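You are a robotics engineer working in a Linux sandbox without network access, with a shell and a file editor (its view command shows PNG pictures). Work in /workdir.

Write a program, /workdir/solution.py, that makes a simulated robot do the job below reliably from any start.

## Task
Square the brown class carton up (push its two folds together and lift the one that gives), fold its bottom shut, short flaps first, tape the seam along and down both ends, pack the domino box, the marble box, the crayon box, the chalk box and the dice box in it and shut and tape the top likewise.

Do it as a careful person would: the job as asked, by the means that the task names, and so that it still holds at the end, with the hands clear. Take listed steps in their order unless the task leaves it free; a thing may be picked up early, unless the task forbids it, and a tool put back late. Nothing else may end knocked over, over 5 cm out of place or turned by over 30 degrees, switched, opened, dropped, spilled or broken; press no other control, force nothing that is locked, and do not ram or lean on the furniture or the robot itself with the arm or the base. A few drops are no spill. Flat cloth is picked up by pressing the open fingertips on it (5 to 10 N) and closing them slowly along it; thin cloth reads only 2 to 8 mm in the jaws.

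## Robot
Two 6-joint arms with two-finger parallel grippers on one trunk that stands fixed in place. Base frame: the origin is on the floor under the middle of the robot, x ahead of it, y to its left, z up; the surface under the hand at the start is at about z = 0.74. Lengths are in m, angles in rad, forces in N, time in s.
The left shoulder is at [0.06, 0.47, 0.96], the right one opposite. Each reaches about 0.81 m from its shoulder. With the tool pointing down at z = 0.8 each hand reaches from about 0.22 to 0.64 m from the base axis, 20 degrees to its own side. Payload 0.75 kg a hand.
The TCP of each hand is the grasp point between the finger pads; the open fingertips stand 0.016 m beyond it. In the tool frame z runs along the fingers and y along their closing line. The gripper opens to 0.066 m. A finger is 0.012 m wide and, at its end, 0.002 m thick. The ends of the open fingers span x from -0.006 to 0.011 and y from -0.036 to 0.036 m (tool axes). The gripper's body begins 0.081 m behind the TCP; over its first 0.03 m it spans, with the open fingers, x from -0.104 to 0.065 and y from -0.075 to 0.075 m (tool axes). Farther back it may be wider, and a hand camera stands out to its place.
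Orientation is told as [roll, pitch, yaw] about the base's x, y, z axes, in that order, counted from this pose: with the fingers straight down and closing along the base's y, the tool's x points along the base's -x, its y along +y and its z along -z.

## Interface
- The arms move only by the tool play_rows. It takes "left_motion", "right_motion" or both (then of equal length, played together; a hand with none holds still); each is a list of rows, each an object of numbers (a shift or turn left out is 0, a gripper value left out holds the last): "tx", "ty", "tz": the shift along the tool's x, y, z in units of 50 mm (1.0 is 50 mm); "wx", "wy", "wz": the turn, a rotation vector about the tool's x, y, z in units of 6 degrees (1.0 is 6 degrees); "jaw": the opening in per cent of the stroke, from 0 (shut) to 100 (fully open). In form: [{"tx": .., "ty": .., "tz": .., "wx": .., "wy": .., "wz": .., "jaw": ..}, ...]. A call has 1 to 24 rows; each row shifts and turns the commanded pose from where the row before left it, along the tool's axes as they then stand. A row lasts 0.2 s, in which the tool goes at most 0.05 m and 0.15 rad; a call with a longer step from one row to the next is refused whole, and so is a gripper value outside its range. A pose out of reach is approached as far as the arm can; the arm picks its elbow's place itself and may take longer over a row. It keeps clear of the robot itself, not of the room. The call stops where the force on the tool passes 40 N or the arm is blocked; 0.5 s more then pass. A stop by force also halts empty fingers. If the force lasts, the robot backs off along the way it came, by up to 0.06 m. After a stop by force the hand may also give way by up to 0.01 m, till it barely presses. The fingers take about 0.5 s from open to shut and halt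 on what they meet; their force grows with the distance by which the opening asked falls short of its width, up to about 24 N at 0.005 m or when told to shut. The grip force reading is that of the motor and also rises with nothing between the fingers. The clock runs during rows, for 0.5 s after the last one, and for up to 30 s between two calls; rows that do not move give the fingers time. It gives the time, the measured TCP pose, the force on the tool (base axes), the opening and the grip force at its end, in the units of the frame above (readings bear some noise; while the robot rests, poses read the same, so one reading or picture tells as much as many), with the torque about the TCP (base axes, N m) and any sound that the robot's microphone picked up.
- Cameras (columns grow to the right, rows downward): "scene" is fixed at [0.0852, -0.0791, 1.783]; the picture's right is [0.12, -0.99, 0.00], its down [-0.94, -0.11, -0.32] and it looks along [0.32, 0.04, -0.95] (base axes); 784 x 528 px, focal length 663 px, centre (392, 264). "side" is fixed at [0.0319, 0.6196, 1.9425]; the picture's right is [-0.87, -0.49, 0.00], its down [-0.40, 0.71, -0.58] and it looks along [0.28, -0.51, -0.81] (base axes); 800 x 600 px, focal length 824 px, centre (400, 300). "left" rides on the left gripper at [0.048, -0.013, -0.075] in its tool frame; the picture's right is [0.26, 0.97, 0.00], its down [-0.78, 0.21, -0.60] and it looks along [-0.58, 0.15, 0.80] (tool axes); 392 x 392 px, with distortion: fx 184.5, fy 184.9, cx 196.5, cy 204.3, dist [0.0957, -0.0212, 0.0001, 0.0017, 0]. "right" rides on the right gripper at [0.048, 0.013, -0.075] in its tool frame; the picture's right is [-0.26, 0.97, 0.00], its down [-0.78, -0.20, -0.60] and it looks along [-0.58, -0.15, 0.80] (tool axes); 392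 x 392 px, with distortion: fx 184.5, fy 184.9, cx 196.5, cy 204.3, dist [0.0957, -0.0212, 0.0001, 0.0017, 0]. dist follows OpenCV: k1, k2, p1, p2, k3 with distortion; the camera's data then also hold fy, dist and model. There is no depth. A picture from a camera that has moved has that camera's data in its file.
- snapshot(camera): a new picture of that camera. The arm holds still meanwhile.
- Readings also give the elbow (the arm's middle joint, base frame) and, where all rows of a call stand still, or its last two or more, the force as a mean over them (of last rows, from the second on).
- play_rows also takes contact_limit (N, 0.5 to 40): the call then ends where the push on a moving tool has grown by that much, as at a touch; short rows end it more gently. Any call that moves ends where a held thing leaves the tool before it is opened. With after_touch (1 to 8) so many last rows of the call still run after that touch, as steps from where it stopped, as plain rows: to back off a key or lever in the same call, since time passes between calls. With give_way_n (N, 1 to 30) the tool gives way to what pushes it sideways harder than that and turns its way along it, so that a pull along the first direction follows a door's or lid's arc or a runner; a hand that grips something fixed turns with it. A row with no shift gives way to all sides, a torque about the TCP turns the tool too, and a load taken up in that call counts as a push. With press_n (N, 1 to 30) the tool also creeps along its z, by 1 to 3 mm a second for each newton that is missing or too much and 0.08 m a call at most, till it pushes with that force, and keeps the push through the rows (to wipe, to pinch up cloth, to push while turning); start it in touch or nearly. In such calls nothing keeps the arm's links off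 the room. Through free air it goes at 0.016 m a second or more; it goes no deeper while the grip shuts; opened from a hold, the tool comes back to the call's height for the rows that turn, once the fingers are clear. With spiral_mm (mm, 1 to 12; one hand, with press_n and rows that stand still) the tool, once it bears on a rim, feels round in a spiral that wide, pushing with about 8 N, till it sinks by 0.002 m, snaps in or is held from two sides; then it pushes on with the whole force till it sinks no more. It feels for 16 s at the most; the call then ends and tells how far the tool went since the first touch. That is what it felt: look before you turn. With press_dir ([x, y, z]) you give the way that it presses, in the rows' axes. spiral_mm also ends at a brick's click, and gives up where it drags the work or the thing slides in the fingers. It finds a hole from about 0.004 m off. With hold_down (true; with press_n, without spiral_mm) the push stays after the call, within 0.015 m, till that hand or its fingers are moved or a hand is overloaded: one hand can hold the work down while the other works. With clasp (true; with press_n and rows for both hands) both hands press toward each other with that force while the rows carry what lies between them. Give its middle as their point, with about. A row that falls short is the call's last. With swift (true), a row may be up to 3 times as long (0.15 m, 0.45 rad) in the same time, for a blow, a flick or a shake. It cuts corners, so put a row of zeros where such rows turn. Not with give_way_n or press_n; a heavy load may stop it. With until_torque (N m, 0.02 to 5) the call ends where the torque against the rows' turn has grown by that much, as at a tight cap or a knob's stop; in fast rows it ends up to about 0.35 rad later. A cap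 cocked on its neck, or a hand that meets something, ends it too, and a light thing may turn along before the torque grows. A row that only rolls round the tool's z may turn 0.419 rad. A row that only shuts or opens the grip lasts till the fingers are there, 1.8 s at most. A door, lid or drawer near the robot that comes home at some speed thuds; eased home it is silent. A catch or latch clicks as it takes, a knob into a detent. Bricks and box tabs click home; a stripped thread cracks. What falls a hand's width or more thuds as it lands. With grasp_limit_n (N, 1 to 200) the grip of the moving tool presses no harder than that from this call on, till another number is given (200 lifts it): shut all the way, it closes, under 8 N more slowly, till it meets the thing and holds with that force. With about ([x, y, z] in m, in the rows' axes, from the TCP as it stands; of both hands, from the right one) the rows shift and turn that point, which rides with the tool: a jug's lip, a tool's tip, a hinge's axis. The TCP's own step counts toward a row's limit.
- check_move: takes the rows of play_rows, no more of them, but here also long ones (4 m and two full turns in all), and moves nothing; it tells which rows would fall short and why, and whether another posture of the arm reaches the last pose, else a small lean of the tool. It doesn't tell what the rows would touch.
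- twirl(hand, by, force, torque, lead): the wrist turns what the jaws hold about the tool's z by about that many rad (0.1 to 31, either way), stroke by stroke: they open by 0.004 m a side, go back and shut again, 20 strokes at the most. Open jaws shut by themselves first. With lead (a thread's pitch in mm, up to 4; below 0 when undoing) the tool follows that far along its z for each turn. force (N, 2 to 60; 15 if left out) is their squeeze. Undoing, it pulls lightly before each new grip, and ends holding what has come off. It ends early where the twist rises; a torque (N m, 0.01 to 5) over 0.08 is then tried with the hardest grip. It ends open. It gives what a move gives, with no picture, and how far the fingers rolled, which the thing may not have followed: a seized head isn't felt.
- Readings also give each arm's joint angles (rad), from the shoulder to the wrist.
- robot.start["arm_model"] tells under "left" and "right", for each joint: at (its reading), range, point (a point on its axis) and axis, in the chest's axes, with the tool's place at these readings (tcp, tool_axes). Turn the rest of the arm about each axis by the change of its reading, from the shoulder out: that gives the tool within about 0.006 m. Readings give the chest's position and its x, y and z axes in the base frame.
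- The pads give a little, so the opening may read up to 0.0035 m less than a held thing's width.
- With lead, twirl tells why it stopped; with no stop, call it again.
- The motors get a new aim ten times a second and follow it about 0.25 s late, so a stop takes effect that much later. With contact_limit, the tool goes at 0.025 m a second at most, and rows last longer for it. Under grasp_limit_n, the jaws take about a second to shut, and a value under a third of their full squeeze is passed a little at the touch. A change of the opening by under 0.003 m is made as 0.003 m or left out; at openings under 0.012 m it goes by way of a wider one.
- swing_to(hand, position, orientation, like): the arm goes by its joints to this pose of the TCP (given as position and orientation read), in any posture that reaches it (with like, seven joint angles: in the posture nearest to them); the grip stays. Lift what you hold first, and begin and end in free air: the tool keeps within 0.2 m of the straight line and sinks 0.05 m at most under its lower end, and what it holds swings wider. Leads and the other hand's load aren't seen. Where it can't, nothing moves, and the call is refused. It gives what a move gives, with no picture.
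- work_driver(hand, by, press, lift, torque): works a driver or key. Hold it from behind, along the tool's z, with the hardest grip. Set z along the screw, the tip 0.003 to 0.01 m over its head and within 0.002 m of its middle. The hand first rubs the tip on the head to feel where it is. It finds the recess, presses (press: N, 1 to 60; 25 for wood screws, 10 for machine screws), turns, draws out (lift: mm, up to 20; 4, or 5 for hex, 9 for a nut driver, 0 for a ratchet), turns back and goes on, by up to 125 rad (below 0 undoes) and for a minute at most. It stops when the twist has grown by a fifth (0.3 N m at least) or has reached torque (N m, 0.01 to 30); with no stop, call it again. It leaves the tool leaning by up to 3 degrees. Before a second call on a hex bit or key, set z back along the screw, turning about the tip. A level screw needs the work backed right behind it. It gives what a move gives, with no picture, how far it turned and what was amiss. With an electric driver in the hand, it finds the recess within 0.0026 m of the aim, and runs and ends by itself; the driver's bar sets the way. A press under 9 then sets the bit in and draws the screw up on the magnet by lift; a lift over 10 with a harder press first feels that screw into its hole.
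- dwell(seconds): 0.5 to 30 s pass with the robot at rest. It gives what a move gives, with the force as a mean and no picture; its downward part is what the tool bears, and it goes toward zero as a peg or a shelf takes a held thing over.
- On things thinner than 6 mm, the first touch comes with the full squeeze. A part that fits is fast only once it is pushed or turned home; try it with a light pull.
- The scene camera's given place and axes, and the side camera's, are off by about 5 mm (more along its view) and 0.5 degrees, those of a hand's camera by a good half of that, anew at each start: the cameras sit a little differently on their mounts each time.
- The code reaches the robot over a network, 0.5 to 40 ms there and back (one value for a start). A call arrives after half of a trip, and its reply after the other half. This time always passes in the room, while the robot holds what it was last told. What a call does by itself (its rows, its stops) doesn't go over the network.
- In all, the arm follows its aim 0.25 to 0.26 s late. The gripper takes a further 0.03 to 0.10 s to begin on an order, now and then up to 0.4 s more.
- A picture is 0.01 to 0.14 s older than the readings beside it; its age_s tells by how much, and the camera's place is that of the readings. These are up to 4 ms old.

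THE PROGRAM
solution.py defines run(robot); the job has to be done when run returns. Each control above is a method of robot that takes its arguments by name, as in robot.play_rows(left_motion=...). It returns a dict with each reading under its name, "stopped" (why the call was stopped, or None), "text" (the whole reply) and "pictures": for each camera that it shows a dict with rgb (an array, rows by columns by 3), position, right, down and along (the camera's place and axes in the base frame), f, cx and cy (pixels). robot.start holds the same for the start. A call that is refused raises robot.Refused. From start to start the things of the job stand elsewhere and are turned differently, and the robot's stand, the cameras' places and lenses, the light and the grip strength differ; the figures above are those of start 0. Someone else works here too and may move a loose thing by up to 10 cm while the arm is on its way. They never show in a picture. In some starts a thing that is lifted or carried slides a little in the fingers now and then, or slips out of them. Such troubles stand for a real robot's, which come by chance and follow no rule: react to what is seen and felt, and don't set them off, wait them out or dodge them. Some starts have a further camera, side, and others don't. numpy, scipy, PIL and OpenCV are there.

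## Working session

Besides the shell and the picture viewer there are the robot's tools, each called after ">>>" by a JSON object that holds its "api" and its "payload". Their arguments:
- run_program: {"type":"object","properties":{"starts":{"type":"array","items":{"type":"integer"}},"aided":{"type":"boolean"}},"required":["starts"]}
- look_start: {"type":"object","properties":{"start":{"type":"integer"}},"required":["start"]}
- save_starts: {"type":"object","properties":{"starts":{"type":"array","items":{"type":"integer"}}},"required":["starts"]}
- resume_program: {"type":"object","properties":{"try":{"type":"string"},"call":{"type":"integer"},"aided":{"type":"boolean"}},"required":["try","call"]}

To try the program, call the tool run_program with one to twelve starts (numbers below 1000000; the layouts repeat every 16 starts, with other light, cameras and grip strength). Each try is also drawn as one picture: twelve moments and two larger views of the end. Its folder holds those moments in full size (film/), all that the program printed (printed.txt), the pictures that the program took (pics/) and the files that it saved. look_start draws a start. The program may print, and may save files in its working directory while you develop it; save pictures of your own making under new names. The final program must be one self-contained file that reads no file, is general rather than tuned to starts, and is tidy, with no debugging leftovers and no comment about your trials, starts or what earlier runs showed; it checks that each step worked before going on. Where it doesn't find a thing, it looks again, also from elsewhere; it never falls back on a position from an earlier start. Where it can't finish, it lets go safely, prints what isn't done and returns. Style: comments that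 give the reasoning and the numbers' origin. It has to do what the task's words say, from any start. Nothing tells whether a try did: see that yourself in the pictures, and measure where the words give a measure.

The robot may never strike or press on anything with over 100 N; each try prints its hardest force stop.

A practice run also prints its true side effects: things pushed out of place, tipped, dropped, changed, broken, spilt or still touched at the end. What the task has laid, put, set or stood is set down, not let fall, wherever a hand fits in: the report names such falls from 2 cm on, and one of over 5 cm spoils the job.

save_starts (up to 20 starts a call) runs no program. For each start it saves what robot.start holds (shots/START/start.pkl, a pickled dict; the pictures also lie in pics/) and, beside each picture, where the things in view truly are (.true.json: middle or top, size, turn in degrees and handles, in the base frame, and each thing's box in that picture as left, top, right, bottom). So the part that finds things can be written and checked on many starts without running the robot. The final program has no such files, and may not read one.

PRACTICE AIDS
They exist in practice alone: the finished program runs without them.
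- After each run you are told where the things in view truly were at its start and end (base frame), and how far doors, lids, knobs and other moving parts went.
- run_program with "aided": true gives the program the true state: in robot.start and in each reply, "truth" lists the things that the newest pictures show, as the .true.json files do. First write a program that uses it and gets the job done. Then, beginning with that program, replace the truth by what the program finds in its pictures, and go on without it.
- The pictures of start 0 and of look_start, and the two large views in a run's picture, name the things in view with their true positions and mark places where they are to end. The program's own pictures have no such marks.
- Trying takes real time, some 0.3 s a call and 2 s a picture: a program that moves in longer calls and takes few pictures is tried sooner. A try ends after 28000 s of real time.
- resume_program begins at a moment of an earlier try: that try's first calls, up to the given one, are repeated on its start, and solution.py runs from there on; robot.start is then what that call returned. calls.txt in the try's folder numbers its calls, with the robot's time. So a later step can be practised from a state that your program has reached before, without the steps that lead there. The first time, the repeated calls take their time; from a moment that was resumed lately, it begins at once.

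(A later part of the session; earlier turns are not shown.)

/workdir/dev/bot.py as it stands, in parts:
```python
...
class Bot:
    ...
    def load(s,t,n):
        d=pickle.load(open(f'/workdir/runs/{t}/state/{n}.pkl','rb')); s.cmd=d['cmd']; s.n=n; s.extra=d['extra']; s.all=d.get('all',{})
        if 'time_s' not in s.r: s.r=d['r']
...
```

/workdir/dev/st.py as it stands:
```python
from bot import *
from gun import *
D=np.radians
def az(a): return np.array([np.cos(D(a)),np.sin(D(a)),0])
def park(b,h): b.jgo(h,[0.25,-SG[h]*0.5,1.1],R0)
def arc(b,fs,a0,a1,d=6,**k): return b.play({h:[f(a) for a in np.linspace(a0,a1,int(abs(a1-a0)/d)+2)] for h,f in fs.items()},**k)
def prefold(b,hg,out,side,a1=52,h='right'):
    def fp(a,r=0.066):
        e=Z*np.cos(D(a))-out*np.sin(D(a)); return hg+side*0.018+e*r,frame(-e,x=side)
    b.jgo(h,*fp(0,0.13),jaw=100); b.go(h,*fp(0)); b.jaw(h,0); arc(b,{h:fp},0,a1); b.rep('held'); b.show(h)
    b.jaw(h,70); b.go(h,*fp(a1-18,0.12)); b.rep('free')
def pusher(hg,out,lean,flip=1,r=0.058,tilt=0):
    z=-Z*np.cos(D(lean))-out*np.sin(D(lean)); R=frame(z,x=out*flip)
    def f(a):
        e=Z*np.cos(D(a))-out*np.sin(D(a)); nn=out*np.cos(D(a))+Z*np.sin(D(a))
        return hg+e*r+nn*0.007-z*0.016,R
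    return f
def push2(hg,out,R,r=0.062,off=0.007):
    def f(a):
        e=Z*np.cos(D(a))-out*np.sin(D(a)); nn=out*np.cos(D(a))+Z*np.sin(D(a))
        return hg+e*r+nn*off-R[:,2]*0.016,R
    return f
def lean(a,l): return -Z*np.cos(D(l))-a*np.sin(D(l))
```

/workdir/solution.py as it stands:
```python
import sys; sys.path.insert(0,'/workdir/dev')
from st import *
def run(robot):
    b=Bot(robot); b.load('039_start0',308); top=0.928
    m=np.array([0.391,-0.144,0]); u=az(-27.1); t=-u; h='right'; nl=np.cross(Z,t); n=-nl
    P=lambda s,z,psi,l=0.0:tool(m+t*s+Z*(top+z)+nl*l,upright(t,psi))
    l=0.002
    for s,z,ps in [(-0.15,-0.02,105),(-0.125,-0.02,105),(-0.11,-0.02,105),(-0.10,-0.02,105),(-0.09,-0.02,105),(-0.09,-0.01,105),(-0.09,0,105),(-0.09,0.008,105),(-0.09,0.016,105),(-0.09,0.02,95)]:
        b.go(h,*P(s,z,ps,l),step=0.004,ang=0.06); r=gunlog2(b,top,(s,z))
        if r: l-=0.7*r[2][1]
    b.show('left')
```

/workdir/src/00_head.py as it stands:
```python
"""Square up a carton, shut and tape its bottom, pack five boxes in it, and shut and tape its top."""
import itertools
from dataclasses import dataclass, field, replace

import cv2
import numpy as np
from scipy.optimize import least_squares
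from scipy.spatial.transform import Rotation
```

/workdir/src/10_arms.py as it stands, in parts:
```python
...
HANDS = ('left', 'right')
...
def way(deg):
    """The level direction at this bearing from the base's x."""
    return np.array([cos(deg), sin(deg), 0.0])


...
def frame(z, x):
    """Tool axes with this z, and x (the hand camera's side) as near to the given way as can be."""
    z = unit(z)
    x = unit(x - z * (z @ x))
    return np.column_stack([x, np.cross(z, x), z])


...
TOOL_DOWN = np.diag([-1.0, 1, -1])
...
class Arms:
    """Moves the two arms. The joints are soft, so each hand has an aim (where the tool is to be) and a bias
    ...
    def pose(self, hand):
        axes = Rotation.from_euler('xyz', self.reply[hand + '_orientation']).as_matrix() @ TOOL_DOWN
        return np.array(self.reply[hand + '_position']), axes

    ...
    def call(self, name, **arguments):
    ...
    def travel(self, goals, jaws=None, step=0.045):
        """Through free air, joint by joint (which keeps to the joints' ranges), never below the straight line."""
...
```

```bash
cd /workdir; ls shots/0 shots/0/pics; python3 -c "
import json
d=json.load(open('shots/0/pics/000_scene.true.json'))
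d=d if isinstance(d,list) else d.get('things',d)
for t in d: print(json.dumps(t)[:420])
"; ls runs/047_start0/pics | head -5; cat dev/dry.py; cat dev/t4.py
```

```text
shots/0:
pics
start.pkl

shots/0/pics:
000_left.json
000_left.png
000_left.true.json
000_right.json
000_right.png
000_right.true.json
000_scene.json
000_scene.png
000_scene.true.json
000_side.json
000_side.png
000_side.true.json
{"name": "brown class carton", "centre": [0.387, -0.092, 0.742], "size": [0.24, 0.101, 0.004], "yaw": -76.0, "tilt": 0, "foot_top_z": [0.74, 0.743]}
{"name": "domino box", "centre": [0.543, 0.148, 0.767], "size": [0.115, 0.05, 0.036], "yaw": 0.0, "tilt": 0, "foot_top_z": [0.749, 0.785], "box": [267, 147, 311, 221]}
{"name": "brown class carton inside", "top": [0.344, -0.103, 0.828], "size": [0.228, 0.158], "yaw": -76.0}
{"name": "marble box", "centre": [0.41, 0.13, 0.768], "size": [0.075, 0.054, 0.038], "yaw": -7.0, "tilt": 0, "foot_top_z": [0.749, 0.787], "box": [263, 230, 311, 288]}
{"name": "crayon box", "centre": [0.422, 0.299, 0.763], "size": [0.095, 0.055, 0.028], "yaw": -5.0, "tilt": 0, "foot_top_z": [0.749, 0.777], "box": [159, 210, 208, 275]}
{"name": "chalk box", "centre": [0.549, 0.248, 0.762], "size": [0.088, 0.052, 0.026], "yaw": 2.0, "tilt": 0, "foot_top_z": [0.749, 0.775], "box": [212, 148, 253, 203]}
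{"name": "dice box", "centre": [0.419, 0.213, 0.765], "size": [0.07, 0.044, 0.032], "yaw": -1.0, "tilt": 0, "foot_top_z": [0.749, 0.781], "box": [218, 224, 257, 274]}
{"name": "brown class carton left bottom flap", "centre": [0.292, -0.079, 0.749], "handles": [[0.264, -0.114, 0.75]], "moves": "turns", "axis": [0.24, -0.97, 0.03], "pivot": [0.334, -0.069, 0.749], "now": 0.0, "shut_open": [90.0, 0.0], "box": [353, 315, 463, 382]}
{"name": "brown class carton front bottom flap", "centre": [0.296, -0.114, 0.742], "handles": [[0.253, -0.085, 0.742]], "moves": "turns", "axis": [-0.24, 0.97, 0.0], "pivot": [0.338, -0.104, 0.742], "now": 0.0, "shut_open": [90.0, 0.0], "box": [359, 318, 507, 385]}
{"name": "brown class carton left wall", "centre": [0.379, -0.058, 0.749], "moves": "turns", "axis": [-0.97, -0.24, 0.0], "pivot": [0.399, -0.14, 0.75], "now": 2.0, "shut_open": [90.0, 0.0], "box": [344, 266, 457, 329]}
{"name": "goods board", "centre": [0.485, 0.211, 0.744], "size": [0.24, 0.26, 0.009], "yaw": -93.0, "tilt": 0, "foot_top_z": [0.74, 0.749], "box": [158, 138, 334, 302]}
{"name": "brown class carton back bottom flap", "centre": [0.337, -0.279, 0.752], "handles": [[0.312, -0.326, 0.752]], "moves": "turns", "axis": [0.24, -0.97, 0.0], "pivot": [0.379, -0.269, 0.752], "now": 0.0, "shut_open": [90.0, 0.0], "box": [459, 305, 602, 370]}
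{"name": "brown class carton back wall", "centre": [0.428, -0.257, 0.752], "moves": "turns", "axis": [-0.97, -0.24, 0.0], "pivot": [0.457, -0.373, 0.75], "now": 178.0, "shut_open": [90.0, 0.0], "box": [453, 240, 600, 318]}
{"name": "brown class carton left top flap", "centre": [0.466, -0.036, 0.749], "handles": [[0.5, -0.028, 0.749]], "moves": "turns", "axis": [-0.24, 0.97, -0.03], "pivot": [0.424, -0.047, 0.749], "now": 0.0, "shut_open": [90.0, 0.0], "box": [342, 212, 445, 273]}
{"name": "brown class carton front top flap", "centre": [0.479, -0.07, 0.742], "handles": [[0.512, -0.061, 0.742]], "moves": "turns", "axis": [0.24, -0.97, 0.0], "pivot": [0.437, -0.08, 0.742], "now": 0.0, "shut_open": [90.0, 0.0], "box": [342, 212, 448, 251]}
{"name": "brown class carton back top flap", "centre": [0.519, -0.234, 0.752], "handles": [[0.553, -0.226, 0.752]], "moves": "turns", "axis": [-0.24, 0.97, 0.0], "pivot": [0.477, -0.245, 0.752], "now": 0.0, "shut_open": [90.0, 0.0], "box": [517, 193, 589, 244]}
490_side.json
490_side.png
492_side.json
492_side.png
494_side.json
# dry run of solution.py with perfect tracking: catches reach and limit errors
import sys,os,pickle,runpy,tempfile; sys.path.insert(0,'/workdir/dev')
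from kin import *
import json,glob
class Fake:
    class Refused(Exception): pass
    def __init__(s,run=None,n=None,start=0):
        s.start=pickle.load(open(f'/workdir/shots/{start}/start.pkl','rb')); s.r=dict(s.start); s.truth={}
        fs=glob.glob(f'/workdir/shots/{start}/pics/*.true.json')
        for f in fs: s.truth.update({t['name']:t for t in json.load(open(f))['things']})
        s.truth.setdefault('blue tape gun',{'name': 'blue tape gun', 'centre': [0.452, -0.559, 0.769], 'yaw': 10.0, 'tilt': 0, 'handles': [[0.363, -0.592, 0.769]]})
        s.cmd={h:(np.array(s.r[h+'_position']),Rot.from_euler('xyz',s.r[h+'_orientation']).as_matrix()@R0) for h in SH}
        if run:
            d=pickle.load(open(f'/workdir/runs/{run}/state/{n}.pkl','rb')); s.r.update(d['r']); s.cmd=dict(d['cmd']); s.start=dict(s.r); s.truth.update(d.get('all',{}))
        s.start['truth']=list(s.truth.values())
    def out(s): return dict(s.r,text='',stopped=None,truth=list(s.truth.values()),pictures={k:s.r.get('pictures',{}).get(k) for k in ('scene','side','left','right')})
    def play_rows(s,**k):
        for h in SH:
            for r in k.get(h+'_motion') or []:
                p,R=s.cmd[h]; p=p+R@np.array([r.get(x,0) for x in ('tx','ty','tz')])*0.05; R=R@Rot.from_rotvec(np.radians(6)*np.array([r.get(x,0) for x in ('wx','wy','wz')])).as_matrix(); s.cmd[h]=p,R
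                q0=np.array(s.r[h+'_joint angles'])[[0,1,3,4,5,6]]; q=min(ik_all(h,p,R),key=lambda x:np.abs(wrap(x-q0)).sum()); q=q0+wrap(q-q0)
                if np.abs(q-q0).max()>0.5: print('JUMP',h,q0,q)
                s.r[h+'_joint angles']=list(np.insert(q,2,0)); s.r[h+'_position']=list(p); s.r[h+'_orientation']=list(Rot.from_matrix(R@R0).as_euler('xyz'))
        return s.out()
    def __getattr__(s,n): return lambda **k:s.out()
if __name__=='__main__':
    import re,io,contextlib
    src=open('/workdir/solution.py').read(); m=re.search(r"b\.load\('(\w+)',(\d+)\)",src)
    os.environ['DRY']='1'; os.chdir(tempfile.mkdtemp()); buf=io.StringIO()
    with contextlib.redirect_stdout(buf): runpy.run_path('/workdir/solution.py')['run'](Fake(*(m.groups() if m else ())))
    print([l for l in buf.getvalue().split('\n') if 'JUMP' in l][:5],'dry ok')
import sys,glob,json; sys.path.insert(0,'dev')
from kin import *; from cam import *
# top-down rectified scene pictures of all layouts with the stations drawn in
ims=[]; k=330
xs=np.arange(0.9,0.1,-1/k); ys=np.arange(0.45,-0.75,-1/k); P=np.stack([*np.meshgrid(xs,ys,indexing='ij'),np.full((len(xs),len(ys)),0.745)],-1)
def uv(p): return (int((0.45-p[1])*k),int((0.9-p[0])*k))
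for s in range(16):
    c=load(f'shots/{s}/pics/000_scene.png'); m=c.px(P).astype(np.float32); im=cv2.remap(c.rgb[:,:,::-1].copy(),m[...,0],m[...,1],1)
    for mm,col in (((0.39,-0.14),(0,0,255)),((0.39,-0.30),(255,255,0))):
        u=np.array([np.cos(-0.52),np.sin(-0.52)]); n=np.array([-u[1],u[0]])
        cv2.polylines(im,[np.array([uv(mm+a*0.1215*u+b*0.087*n) for a,b in ((1,1),(1,-1),(-1,-1),(-1,1))])],True,col,1)
    cv2.circle(im,uv((0.32,-0.04)),3,(0,255,255),-1); cv2.line(im,uv((0.6,0.45)),uv((0.6,-0.75)),(255,0,255),1); cv2.line(im,uv((0.2,0.45)),uv((0.2,-0.75)),(255,0,255),1)
    cv2.putText(im,str(s),(3,18),0,0.6,(0,255,255),2); ims.append(im)
cv2.imwrite('v/m.png',np.vstack([np.hstack(ims[i:i+4]) for i in range(0,16,4)]))
```

```bash
cd /workdir; python3 dev/t4.py; python3 -c "
import json,glob
for s in range(16):
    T={}
    for f in glob.glob(f'shots/{s}/pics/*.true.json'):
        T.update({t['name']:t for t in json.load(open(f))['things']})
    g=T.get('blue tape gun'); b=T['goods board']; c=T['brown class carton']
    print(s,len(glob.glob(f'shots/{s}/pics/*side.png')),c['centre'][:2],c['yaw'],'| board',b['centre'][:2],b['yaw'],'| gun',g and (g.get('handles'),g['yaw']), [k for k in T if 'carton' not in k and 'box' not in k and k not in ('goods board','blue tape gun')])
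"; python3 - <<E
import json
d=json.load(open('/workdir/runs/047_start0/pics/494_side.json')); print(d.keys())
E
ls /workdir/runs/047_start0/ /workdir/runs/047_start0/pics | head -30 | tr '\n' ' '
```

```text
0 1 [0.387, -0.092] -76.0 | board [0.485, 0.211] -93.0 | gun None []
dict_keys(['position', 'right', 'down', 'along', 'f', 'cx', 'cy', 'age_s'])
/workdir/runs/047_start0/: calls.txt film film.png pics printed.txt solution.py state  /workdir/runs/047_start0/pics: 490_side.json 490_side.png 492_side.json 492_side.png 494_side.json 494_side.png 496_side.json 496_side.png 498_side.json 498_side.png 500_side.json 500_side.png 502_side.json 502_side.png 504_side.json 504_side.png 506_side.json 506_side.png 508_side.json 508_side.png Traceback (most recent call last):
  File "<string>", line 7, in <module>
    g=T.get('blue tape gun'); b=T['goods board']; c=T['brown class carton']
                                ~^^^^^^^^^^^^^^^
KeyError: 'goods board'
```

View /workdir/v/m.png

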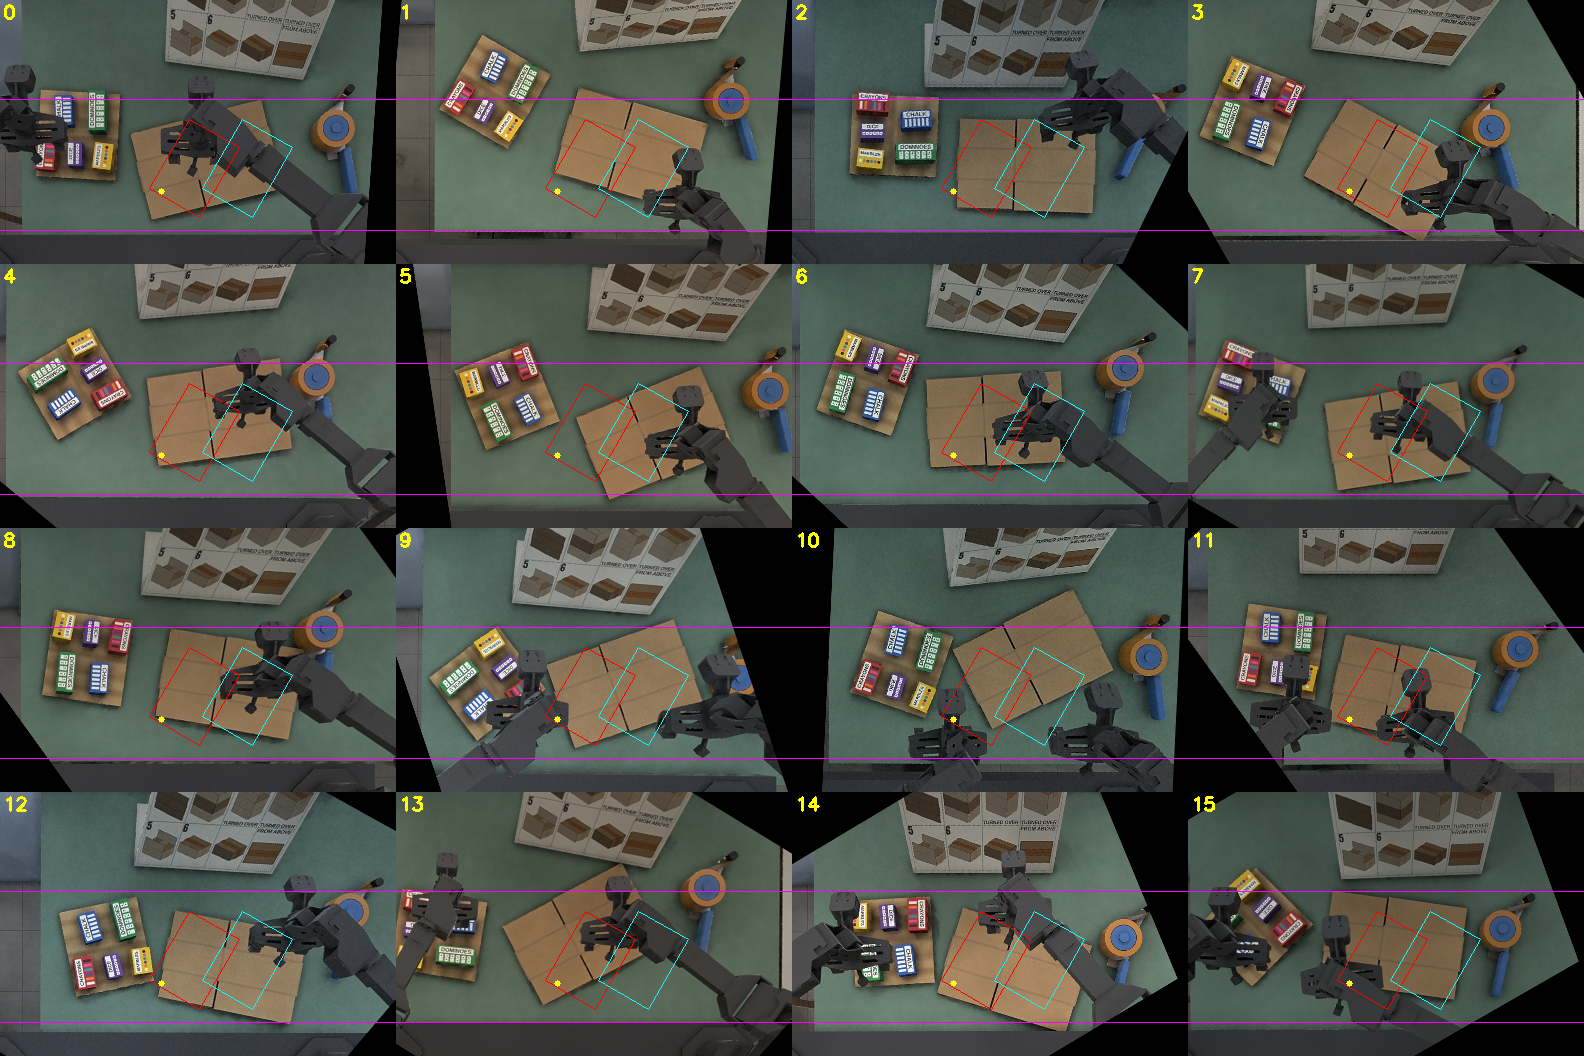

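```bash
cd /workdir; python3 -c "
import json,glob
for s in range(16):
    T={}
    for f in glob.glob(f'shots/{s}/pics/*.true.json'):
        T.update({t['name']:t for t in json.load(open(f))['things']})
    g=T.get('blue tape gun'); b=T.get('goods board'); c=T['brown class carton']
    print(s,len(glob.glob(f'shots/{s}/pics/*side.png')),c['centre'][:2],c['yaw'],'| board',b and (b['centre'][:2],b['yaw']),'| gun',g and (g.get('handles'),g['yaw']), [k for k in T if 'carton' not in k and 'box' not in k and k not in ('goods board','blue tape gun')],sum('box' in k for k in T))
"; python3 - <<E
import pickle
d=pickle.load(open('/workdir/runs/047_start0/state/510.pkl','rb')) if 0 else None
import glob
f=sorted(glob.glob('/workdir/runs/047_start0/state/*.pkl'))[-1]
for k,t in pickle.load(open(f,'rb'))['all'].items(): print({a:b for a,b in t.items() if a not in('box','shut_open','moves')})
E
```

```text
0 1 [0.387, -0.092] -76.0 | board ([0.485, 0.211], -93.0) | gun None [] 5
1 1 [0.468, -0.177] -106.0 | board None | gun None [] 5
{'name': 'brown class carton', 'centre': [0.372, -0.244, 0.876], 'size': [0.24, 0.101, 0.004], 'yaw': -25.0, 'tilt': 90, 'foot_top_z': [0.826, 0.927]}
{'name': 'domino box', 'centre': [0.543, 0.148, 0.767], 'size': [0.115, 0.05, 0.036], 'yaw': 0.0, 'tilt': 0, 'foot_top_z': [0.749, 0.785]}
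{'name': 'brown class carton inside', 'top': [0.408, -0.165, 0.921], 'size': [0.228, 0.158], 'yaw': -25.0}
{'name': 'marble box', 'centre': [0.4, 0.163, 0.768], 'size': [0.075, 0.054, 0.038], 'yaw': -19.0, 'tilt': 0, 'foot_top_z': [0.749, 0.787]}
{'name': 'crayon box', 'centre': [0.422, 0.299, 0.763], 'size': [0.095, 0.055, 0.028], 'yaw': -5.0, 'tilt': 0, 'foot_top_z': [0.749, 0.777]}
{'name': 'chalk box', 'centre': [0.549, 0.248, 0.762], 'size': [0.088, 0.052, 0.026], 'yaw': 2.0, 'tilt': 0, 'foot_top_z': [0.749, 0.775]}
{'name': 'dice box', 'centre': [0.42, 0.216, 0.765], 'size': [0.07, 0.044, 0.032], 'yaw': -5.0, 'tilt': 0, 'foot_top_z': [0.749, 0.781]}
{'name': 'brown class carton front bottom flap', 'centre': [0.39, -0.205, 0.927], 'handles': [[0.369, -0.157, 0.927]], 'axis': [-0.91, 0.41, 0.0], 'pivot': [0.372, -0.244, 0.927], 'now': 90.0}
{'name': 'brown class carton back bottom flap', 'centre': [0.432, -0.128, 0.927], 'handles': [[0.453, -0.176, 0.927]], 'axis': [0.91, -0.41, 0.0], 'pivot': [0.45, -0.089, 0.927], 'now': 90.3}
{'name': 'brown class carton left bottom flap', 'centre': [0.338, -0.135, 0.923], 'handles': [[0.382, -0.127, 0.923]], 'axis': [0.45, 0.89, 0.0], 'pivot': [0.3, -0.116, 0.923], 'now': 90.0}
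{'name': 'brown class carton right bottom flap', 'centre': [0.483, -0.198, 0.923], 'handles': [[0.44, -0.207, 0.923]], 'axis': [-0.45, -0.89, 0.0], 'pivot': [0.522, -0.217, 0.923], 'now': 90.0}
{'name': 'brown class carton left wall', 'centre': [0.3, -0.116, 0.876], 'axis': [0.0, 0.0, 1.0], 'pivot': [0.34, -0.041, 0.876], 'now': 87.8}
{'name': 'brown class carton back wall', 'centre': [0.45, -0.089, 0.876], 'axis': [0.0, 0.0, 1.0], 'pivot': [0.558, -0.141, 0.876], 'now': 92.2}
{'name': 'brown class carton right wall', 'centre': [0.509, -0.203, 0.875], 'axis': [0.01, 0.01, 1.0], 'pivot': [0.467, -0.276, 0.876], 'now': 87.7}
{'name': 'brown class carton front top flap', 'centre': [0.371, -0.245, 0.783], 'handles': [[0.371, -0.245, 0.748]], 'axis': [0.91, -0.41, 0.0], 'pivot': [0.372, -0.244, 0.826], 'now': -0.5}
{'name': 'brown class carton left top flap', 'centre': [0.3, -0.116, 0.786], 'handles': [[0.3, -0.117, 0.752]], 'axis': [-0.45, -0.89, 0.0], 'pivot': [0.3, -0.116, 0.83], 'now': 0.4}
{'name': 'brown class carton back top flap', 'centre': [0.447, -0.094, 0.783], 'handles': [[0.446, -0.097, 0.748]], 'axis': [-0.91, 0.41, 0.0], 'pivot': [0.45, -0.089, 0.825], 'now': 6.6}
{'name': 'brown class carton right top flap', 'centre': [0.522, -0.218, 0.786], 'handles': [[0.522, -0.218, 0.752]], 'axis': [0.45, 0.89, 0.0], 'pivot': [0.521, -0.218, 0.83], 'now': -0.5}
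{'name': 'blue tape gun', 'centre': [0.461, -0.57, 0.769], 'size': [0.307, 0.125, 0.058], 'yaw': 8.0, 'tilt': 0, 'foot_top_z': [0.74, 0.798], 'handles': [[0.371, -0.6, 0.769]]}Traceback (most recent call last):
  File "<string>", line 7, in <module>
    g=T.get('blue tape gun'); b=T.get('goods board'); c=T['brown class carton']
                                                        ~^^^^^^^^^^^^^^^^^^^^^^
KeyError: 'brown class carton'
```

```bash
cd /workdir/runs; for r in 030* 033* 034* 036* 037*; do echo "== $r"; grep -v '^#' $r/printed.txt | sed 's/[a-z]*tf=[-0-9.]* //g' | cut -c1-130; done
```

```text
== 030_start0
175 m [ 0.389 -0.141] L,W 0.2438 0.1719 yaw -36.5 fbf=-1 lbf=21.2 rbf=19.3 rw=82.8
181 30 bbf=-1 bw=97.3 fbf=-1.1 lbf=26.2 lw=82.7 rbf=23.5 rw=82.7 [0.44, -0.07, 0.876]
183 60 bbf=-3 bw=97.3 fbf=-4.9 lbf=47.2 lw=82.7 rbf=37.8 rw=82.7 [0.439, -0.069, 0.876]
185 90 bbf=-7.2 bw=95.8 fbf=-9 lbf=66.8 lw=84.2 rbf=62.8 rw=84.2 [0.439, -0.069, 0.876]
187 125 bbf=-1.3 bw=92.3 fbf=-1.1 lbf=102.5 lw=87.7 rbf=122.4 rw=87.7 [0.436, -0.059, 0.876]
189 back bbf=-1.3 bw=92.3 fbf=-1.1 lbf=55.1 lw=87.7 rbf=64.7 rw=87.7 [0.434, -0.061, 0.876]
191  bbf=-1.2 bw=92.3 fbf=-1.1 lbf=52.6 lw=87.7 rbf=64.7 rw=87.7 [0.434, -0.061, 0.876]
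== 033_start0
227 above bbf=-1 bw=92.2 fbf=-0.9 lbf=76.2 lw=87.8 rbf=79.8 rw=87.8 [0.435, -0.062, 0.876]
229 0 bbf=-1 bw=92.2 fbf=-0.9 lbf=76.2 lw=87.8 rbf=79.8 rw=87.8 [0.435, -0.062, 0.876]
231 1 bbf=-1 bw=92.3 fbf=-1.2 lbf=77.3 lw=87.7 rbf=81.4 rw=87.7 [0.434, -0.064, 0.877]
233 2 bbf=-1 bw=92.3 fbf=-1.5 lbf=86.4 lw=87.7 rbf=89 rw=87.7 [0.435, -0.064, 0.876]
235 3 bbf=-1 bw=92.3 fbf=-1.8 lbf=95.4 lw=87.7 rbf=96.3 rw=87.7 [0.435, -0.064, 0.876]
236 span bbf=-1 bw=92.3 fbf=-1.8 lbf=95.5 lw=87.7 rbf=96.3 rw=87.7 [0.435, -0.064, 0.876]
243 15 bbf=7.2 bw=92.3 fbf=-1.5 lbf=97.4 lw=87.7 rbf=97.5 rw=87.7 [0.436, -0.066, 0.878]
245 30 bbf=6.9 bw=92.3 fbf=-1.4 lbf=97.8 lw=87.7 rbf=94.8 rw=87.7 [0.427, -0.077, 0.876]
247 50 bbf=7.3 bw=92.3 fbf=-1.3 lbf=98.5 lw=87.7 rbf=92.5 rw=87.7 [0.417, -0.087, 0.876]
249 70 bbf=6.1 bw=92.3 fbf=-1.3 lbf=98.9 lw=87.7 rbf=90.7 rw=87.7 [0.41, -0.095, 0.876]
== 034_start0
242 pinch bbf=-0.3 bw=91.7 fbf=-1.4 lbf=97.2 lw=88.3 rbf=96.1 [0.432, -0.071, 0.876]
244 55 bbf=50.8 bw=92.3 fbf=-1.4 lbf=97.8 lw=87.7 rbf=96 [0.433, -0.076, 0.876]
246 out bbf=50.8 bw=92.1 fbf=-1.4 lbf=85.7 lw=87.9 rbf=88.8 [0.432, -0.077, 0.876]
249 on M bbf=51 bw=92.1 fbf=-1.4 lbf=85.8 lw=87.9 rbf=88.8 [0.432, -0.077, 0.876]
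252 left off bbf=32.6 bw=92.3 fbf=-1.3 lbf=82.1 lw=87.7 rbf=88.5 [0.415, -0.094, 0.876]
254 flat bbf=28.2 bw=92.2 fbf=-1.3 lbf=81 lw=87.8 rbf=88.3 [0.403, -0.123, 0.876]
[ 0.307 -0.629 -0.714] [ 0.582  0.813 -0.   ]
262 20 bbf=38.8 bw=92 fbf=-1.2 lbf=83.9 lw=88 rbf=88.5 rw=88 [0.368, -0.131, 0.876]
264 50 bbf=42.3 bw=92.3 fbf=-1.2 lbf=84.3 lw=87.7 rbf=88.7 rw=87.7 [0.384, -0.123, 0.876]
266 75 bbf=41.7 bw=92.3 fbf=-1.2 lbf=84.2 lw=87.7 rbf=88.7 rw=87.7 [0.392, -0.124, 0.876]
268 97 bbf=41.3 bw=92.3 fbf=-1.2 lbf=84.1 lw=87.7 rbf=88.7 rw=87.7 [0.393, -0.125, 0.876]
== 036_start0
248 62 bbf=58.4 bw=92.3 fbf=-1.4 lbf=86.6 lw=87.7 rbf=89 rw=87.7 [0.432, -0.076, 0.877]
[ 0.38  -0.136  0.   ]
254 on M bbf=62.2 bw=92.3 fbf=-1.4 lbf=87 lw=87.7 rbf=89.1 rw=87.7 [0.433, -0.075, 0.876]
256 open bbf=62.9 bw=92.3 fbf=-1.4 lbf=87.1 lw=87.7 rbf=89.1 rw=87.7 [0.433, -0.075, 0.876]
258 left off bbf=63 bw=92.3 fbf=-1.4 lbf=87.1 lw=87.7 rbf=89.1 rw=87.7 [0.433, -0.075, 0.876]
260 flat bbf=82.7 bw=92.3 fbf=-1.4 lbf=89 lw=87.7 rbf=89.6 rw=87.7 [0.436, -0.071, 0.876]
262 m [ 0.383 -0.139] L,W 0.2437 0.1724 yaw -35.6 bbf=82.7 bw=92.3 fbf=-1.4 lbf=89 lw=87.7 rbf=89.6 rw=87.7
269 20 bbf=86.6 bw=90.1 fbf=12 lbf=89.5 lw=89.9 rbf=89.5 rw=89.9 [0.426, -0.064, 0.876]
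271 50 bbf=87.4 bw=87.9 fbf=8.8 lbf=89.7 lw=92.1 rbf=89.5 rw=92.1 [0.44, -0.059, 0.876]
273 75 bbf=87.9 bw=87.9 fbf=5 lbf=89.7 lw=92.1 rbf=89.5 rw=92.1 [0.455, -0.056, 0.876]
275 100 bbf=88.2 bw=87.9 fbf=1.8 lbf=89.7 lw=92.1 rbf=89.6 rw=92.1 [0.46, -0.054, 0.876]
== 037_start0
264 press bbf=90.3 bw=92.3 fbf=-1.4 lbf=90 lw=87.7 rbf=90 rw=87.7 [0.44, -0.066, 0.876]
266 m [ 0.387 -0.135] L,W 0.2431 0.1732 yaw -35.5 bbf=90.3 bw=92.3 fbf=-1.4 lbf=90 lw=87.7 rbf=90 rw=87.7
272 20 bbf=90.3 bw=92.1 fbf=12.8 lbf=90 lw=87.9 rbf=90 rw=87.9 [0.435, -0.067, 0.872]
274 50 bbf=90.3 bw=92.2 fbf=22 lbf=90 lw=87.8 rbf=90 rw=87.8 [0.435, -0.065, 0.872]
276 75 bbf=90.3 bw=92.2 fbf=34.7 lbf=90 lw=87.8 rbf=90 rw=87.8 [0.436, -0.065, 0.872]
278 100 bbf=90.3 bw=92.1 fbf=57.2 lbf=90 lw=87.9 rbf=90 rw=87.9 [0.436, -0.065, 0.872]
```

```bash
cd /workdir; cat > dev/park_test.py <<'E'

import pickle, json
def run(robot):
    arms = Arms(robot); T = {}; out = {}
    def snap(cam, tag):
        try: r = arms.call('snapshot', camera=cam)
        except robot.Refused: return
        T.update({t['name']: t for t in r.get('truth', [])}); out[tag] = r['pictures'][cam], {h: arms.pose(h) for h in HANDS}
    T.update({t['name']: t for t in robot.start.get('truth', [])})
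    arms.travel({'left': (np.array([0.22, 0.55, 1.12]), TOOL_DOWN), 'right': (np.array([0.22, -0.62, 1.12]), TOOL_DOWN)})
    snap('scene', 'scene'); snap('side', 'side'); snap('right', 'right0'); snap('left', 'left0')
    arms.travel({'left': (np.array([0.30, 0.27, 1.0]), frame(-Z, -way(-15))), 'right': (np.array([0.30, -0.56, 0.97]), TOOL_DOWN)})
    snap('right', 'right1'); snap('left', 'left1')
    pickle.dump((out, T), open('looks.pkl', 'wb'))
E
cat src/00_head.py src/10_arms.py dev/park_test.py > solution.py
```

```text
(no output)
```

>>> {"api": "run_program", "payload": {"starts": [9,12], "aided": true}}

```text
start 9: the program ran to its end; ended at 7 s after 8 calls; force stops 0; side effects: none; picture: runs/054_start9/film.png
truly, at the start (base frame, m): brown class carton middle [0.41, -0.146, 0.742], turned -70.0 degrees; domino box middle [0.448, 0.272, 0.767], turned 131.0 degrees; brown class carton inside top [0.368, -0.161, 0.828], turned -70.0 degrees; marble box middle [0.55, 0.184, 0.768], turned 124.0 degrees; crayon box middle [0.414, 0.081, 0.763], turned 126.0 degrees; chalk box middle [0.369, 0.21, 0.762], turned 133.0 degrees; dice box middle [0.481, 0.135, 0.765], turned 130.0 degrees; brown class carton left bottom flap middle [0.314, -0.144, 0.749], turned to 0.0 degrees (shut 90.0, open 0.0); goods board middle [0.439, 0.186, 0.744], turned 38.0 degrees; brown class carton front bottom flap middle [0.322, -0.178, 0.742], turned to 0.0 degrees (shut 90.0, open 0.0); brown class carton left wall middle [0.399, -0.113, 0.749], turned to 2.0 degrees (shut 90.0, open 0.0); brown class carton back bottom flap middle [0.379, -0.338, 0.752], turned to 0.0 degrees (shut 90.0, open 0.0); brown class carton back wall middle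 [0.467, -0.307, 0.752], turned to 178.0 degrees (shut 90.0, open 0.0); brown class carton left top flap middle [0.483, -0.083, 0.749], turned to 0.0 degrees (shut 90.0, open 0.0); brown class carton front top flap middle [0.499, -0.115, 0.742], turned to 0.0 degrees (shut 90.0, open 0.0); brown class carton back top flap middle [0.556, -0.275, 0.752], turned to 0.0 degrees (shut 90.0, open 0.0)
truly, at the end (base frame, m): brown class carton middle [0.41, -0.146, 0.742], turned -70.0 degrees; domino box middle [0.448, 0.272, 0.767], turned 131.0 degrees; brown class carton inside top [0.368, -0.161, 0.828], turned -70.0 degrees; marble box middle [0.55, 0.184, 0.768], turned 124.0 degrees; crayon box middle [0.414, 0.081, 0.763], turned 126.0 degrees; chalk box middle [0.369, 0.21, 0.762], turned 133.0 degrees; dice box middle [0.481, 0.135, 0.765], turned 130.0 degrees; blue tape gun middle [0.426, -0.561, 0.769], turned 26.0 degrees; goods board middle [0.439, 0.186, 0.744], turned 38.0 degrees; brown class carton back bottom flap middle [0.379, -0.338, 0.752], turned to 0.0 degrees (shut 90.0, open 0.0); brown class carton back wall middle [0.467, -0.307, 0.752], turned to 178.0 degrees (shut 90.0, open 0.0); brown class carton back top flap middle [0.556, -0.275, 0.752], turned to 0.0 degrees (shut 90.0, open 0.0); brown class carton front bottom flap middle [0.322, -0.178, 0.742], turned to 0.0 degrees (shut 90.0, open 0.0)
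truly, parts that move: brown class carton left bottom flap turns from 90 (shut) to 0 (open) degrees: 0 at the start, 0 to 0 on the way, 0 at the end; brown class carton front bottom flap turns from 90 (shut) to 0 (open) degrees: 0 at the start, 0 to 0 on the way, 0 at the end; brown class carton left wall turns from 90 (shut) to 0 (open) degrees: 2 at the start, 2 to 2 on the way, 2 at the end; brown class carton back bottom flap turns from 90 (shut) to 0 (open) degrees: 0 at the start, 0 to 0 on the way, 0 at the end; brown class carton back wall turns from 90 (shut) to 0 (open) degrees: 178 at the start, 178 to 178 on the way, 178 at the end; brown class carton left top flap turns from 90 (shut) to 0 (open) degrees: 0 at the start, 0 to 0 on the way, 0 at the end; brown class carton front top flap turns from 90 (shut) to 0 (open) degrees: 0 at the start, 0 to 0 on the way, 0 at the end; brown class carton back top flap turns from 90 (shut) to 0 (open) degrees: 0 at the start, 0 to 0 on the way, 0 at the end

start 12: the program ran to its end; ended at 7 s after 8 calls; force stops 0; side effects: none; picture: runs/054_start12/film.png
truly, at the start (base frame, m): domino box middle [0.512, 0.089, 0.767], turned 15.0 degrees; brown class carton inside top [0.352, -0.153, 0.828], turned -101.0 degrees; marble box middle [0.389, 0.036, 0.768], turned 8.0 degrees; crayon box middle [0.355, 0.203, 0.763], turned 10.0 degrees; chalk box middle [0.492, 0.187, 0.762], turned 17.0 degrees; dice box middle [0.375, 0.119, 0.765], turned 14.0 degrees; brown class carton left wall middle [0.402, -0.128, 0.749], turned to 2.0 degrees (shut 90.0, open 0.0); brown class carton left bottom flap middle [0.314, -0.11, 0.749], turned to 0.0 degrees (shut 90.0, open 0.0); brown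 class carton front bottom flap middle [0.304, -0.144, 0.742], turned to 0.0 degrees (shut 90.0, open 0.0); brown class carton left top flap middle [0.491, -0.145, 0.749], turned to 0.0 degrees (shut 90.0, open 0.0); brown class carton back wall middle [0.363, -0.329, 0.752], turned to 178.0 degrees (shut 90.0, open 0.0); brown class carton front top flap middle [0.488, -0.18, 0.742], turned to 0.0 degrees (shut 90.0, open 0.0); brown class carton back bottom flap middle [0.27, -0.31, 0.752], turned to 0.0 degrees (shut 90.0, open 0.0); brown class carton back top flap middle [0.455, -0.347, 0.752], turned to 0.0 degrees (shut 90.0, open 0.0); brown class carton right wall middle [0.356, -0.363, 0.745], turned to 2.0 degrees (shut 90.0, open 0.0); brown class carton right bottom flap middle [0.267, -0.346, 0.745], turned to -0.0 degrees (shut 90.0, open 0.0)
truly, at the end (base frame, m): domino box middle [0.512, 0.089, 0.767], turned 15.0 degrees; brown class carton inside top [0.352, -0.153, 0.828], turned -101.0 degrees; marble box middle [0.389, 0.036, 0.768], turned 8.0 degrees; crayon box middle [0.355, 0.203, 0.763], turned 10.0 degrees; chalk box middle [0.492, 0.187, 0.762], turned 17.0 degrees; dice box middle [0.375, 0.119, 0.765], turned 14.0 degrees; blue tape gun middle [0.494, -0.569, 0.769], turned -14.0 degrees; brown class carton right wall middle [0.356, -0.363, 0.745], turned to 2.0 degrees (shut 90.0, open 0.0); brown class carton right bottom flap middle [0.267, -0.346, 0.745], turned to -0.0 degrees (shut 90.0, open 0.0); brown class carton right top flap middle [0.444, -0.381, 0.745], turned to -0.0 degrees (shut 90.0, open 0.0); goods board middle [0.439, 0.135, 0.744], turned -78.0 degrees; brown class carton back wall middle [0.363, -0.329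, 0.752], turned to 178.0 degrees (shut 90.0, open 0.0); brown class carton back bottom flap middle [0.27, -0.31, 0.752], turned to 0.0 degrees (shut 90.0, open 0.0); brown class carton back top flap middle [0.455, -0.347, 0.752], turned to 0.0 degrees (shut 90.0, open 0.0)
truly, parts that move: brown class carton left wall turns from 90 (shut) to 0 (open) degrees: 2 at the start, 2 to 2 on the way, 2 at the end; brown class carton left bottom flap turns from 90 (shut) to 0 (open) degrees: 0 at the start, 0 to 0 on the way, 0 at the end; brown class carton front bottom flap turns from 90 (shut) to 0 (open) degrees: 0 at the start, 0 to 0 on the way, 0 at the end; brown class carton left top flap turns from 90 (shut) to 0 (open) degrees: 0 at the start, 0 to 0 on the way, 0 at the end; brown class carton back wall turns from 90 (shut) to 0 (open) degrees: 178 at the start, 178 to 178 on the way, 178 at the end; brown class carton front top flap turns from 90 (shut) to 0 (open) degrees: 0 at the start, 0 to 0 on the way, 0 at the end; brown class carton back bottom flap turns from 90 (shut) to 0 (open) degrees: 0 at the start, 0 to 0 on the way, 0 at the end; brown class carton back top flap turns from 90 (shut) to 0 (open) degrees: 0 at the start, 0 to 0 on the way, 0 at the end
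```

```bash
cd /workdir; python3 - <<'E'
import pickle,cv2,numpy as np
rows=[]
for s in (9,12):
    out,T=pickle.load(open(f'runs/054_start{s}/looks.pkl','rb'))
    ims=[cv2.resize(out['scene'][0]['rgb'],(582,392),interpolation=cv2.INTER_AREA)]+[out[k][0]['rgb'] for k in ('right1','left1')]
    rows.append(np.hstack(ims)); print(out.keys(), out['right1'][1]['right'][0], out['left1'][1]['left'][0])
cv2.imwrite('v/m.png',np.vstack(rows)[:,:,::-1])
E
```

```text
dict_keys(['scene', 'side', 'right0', 'left0', 'right1', 'left1']) [ 0.3015 -0.5608  0.972 ] [0.3007 0.2702 1.0016]
dict_keys(['scene', 'side', 'right0', 'left0', 'right1', 'left1']) [ 0.2997 -0.5583  0.9717] [0.2999 0.2738 1.0007]
```

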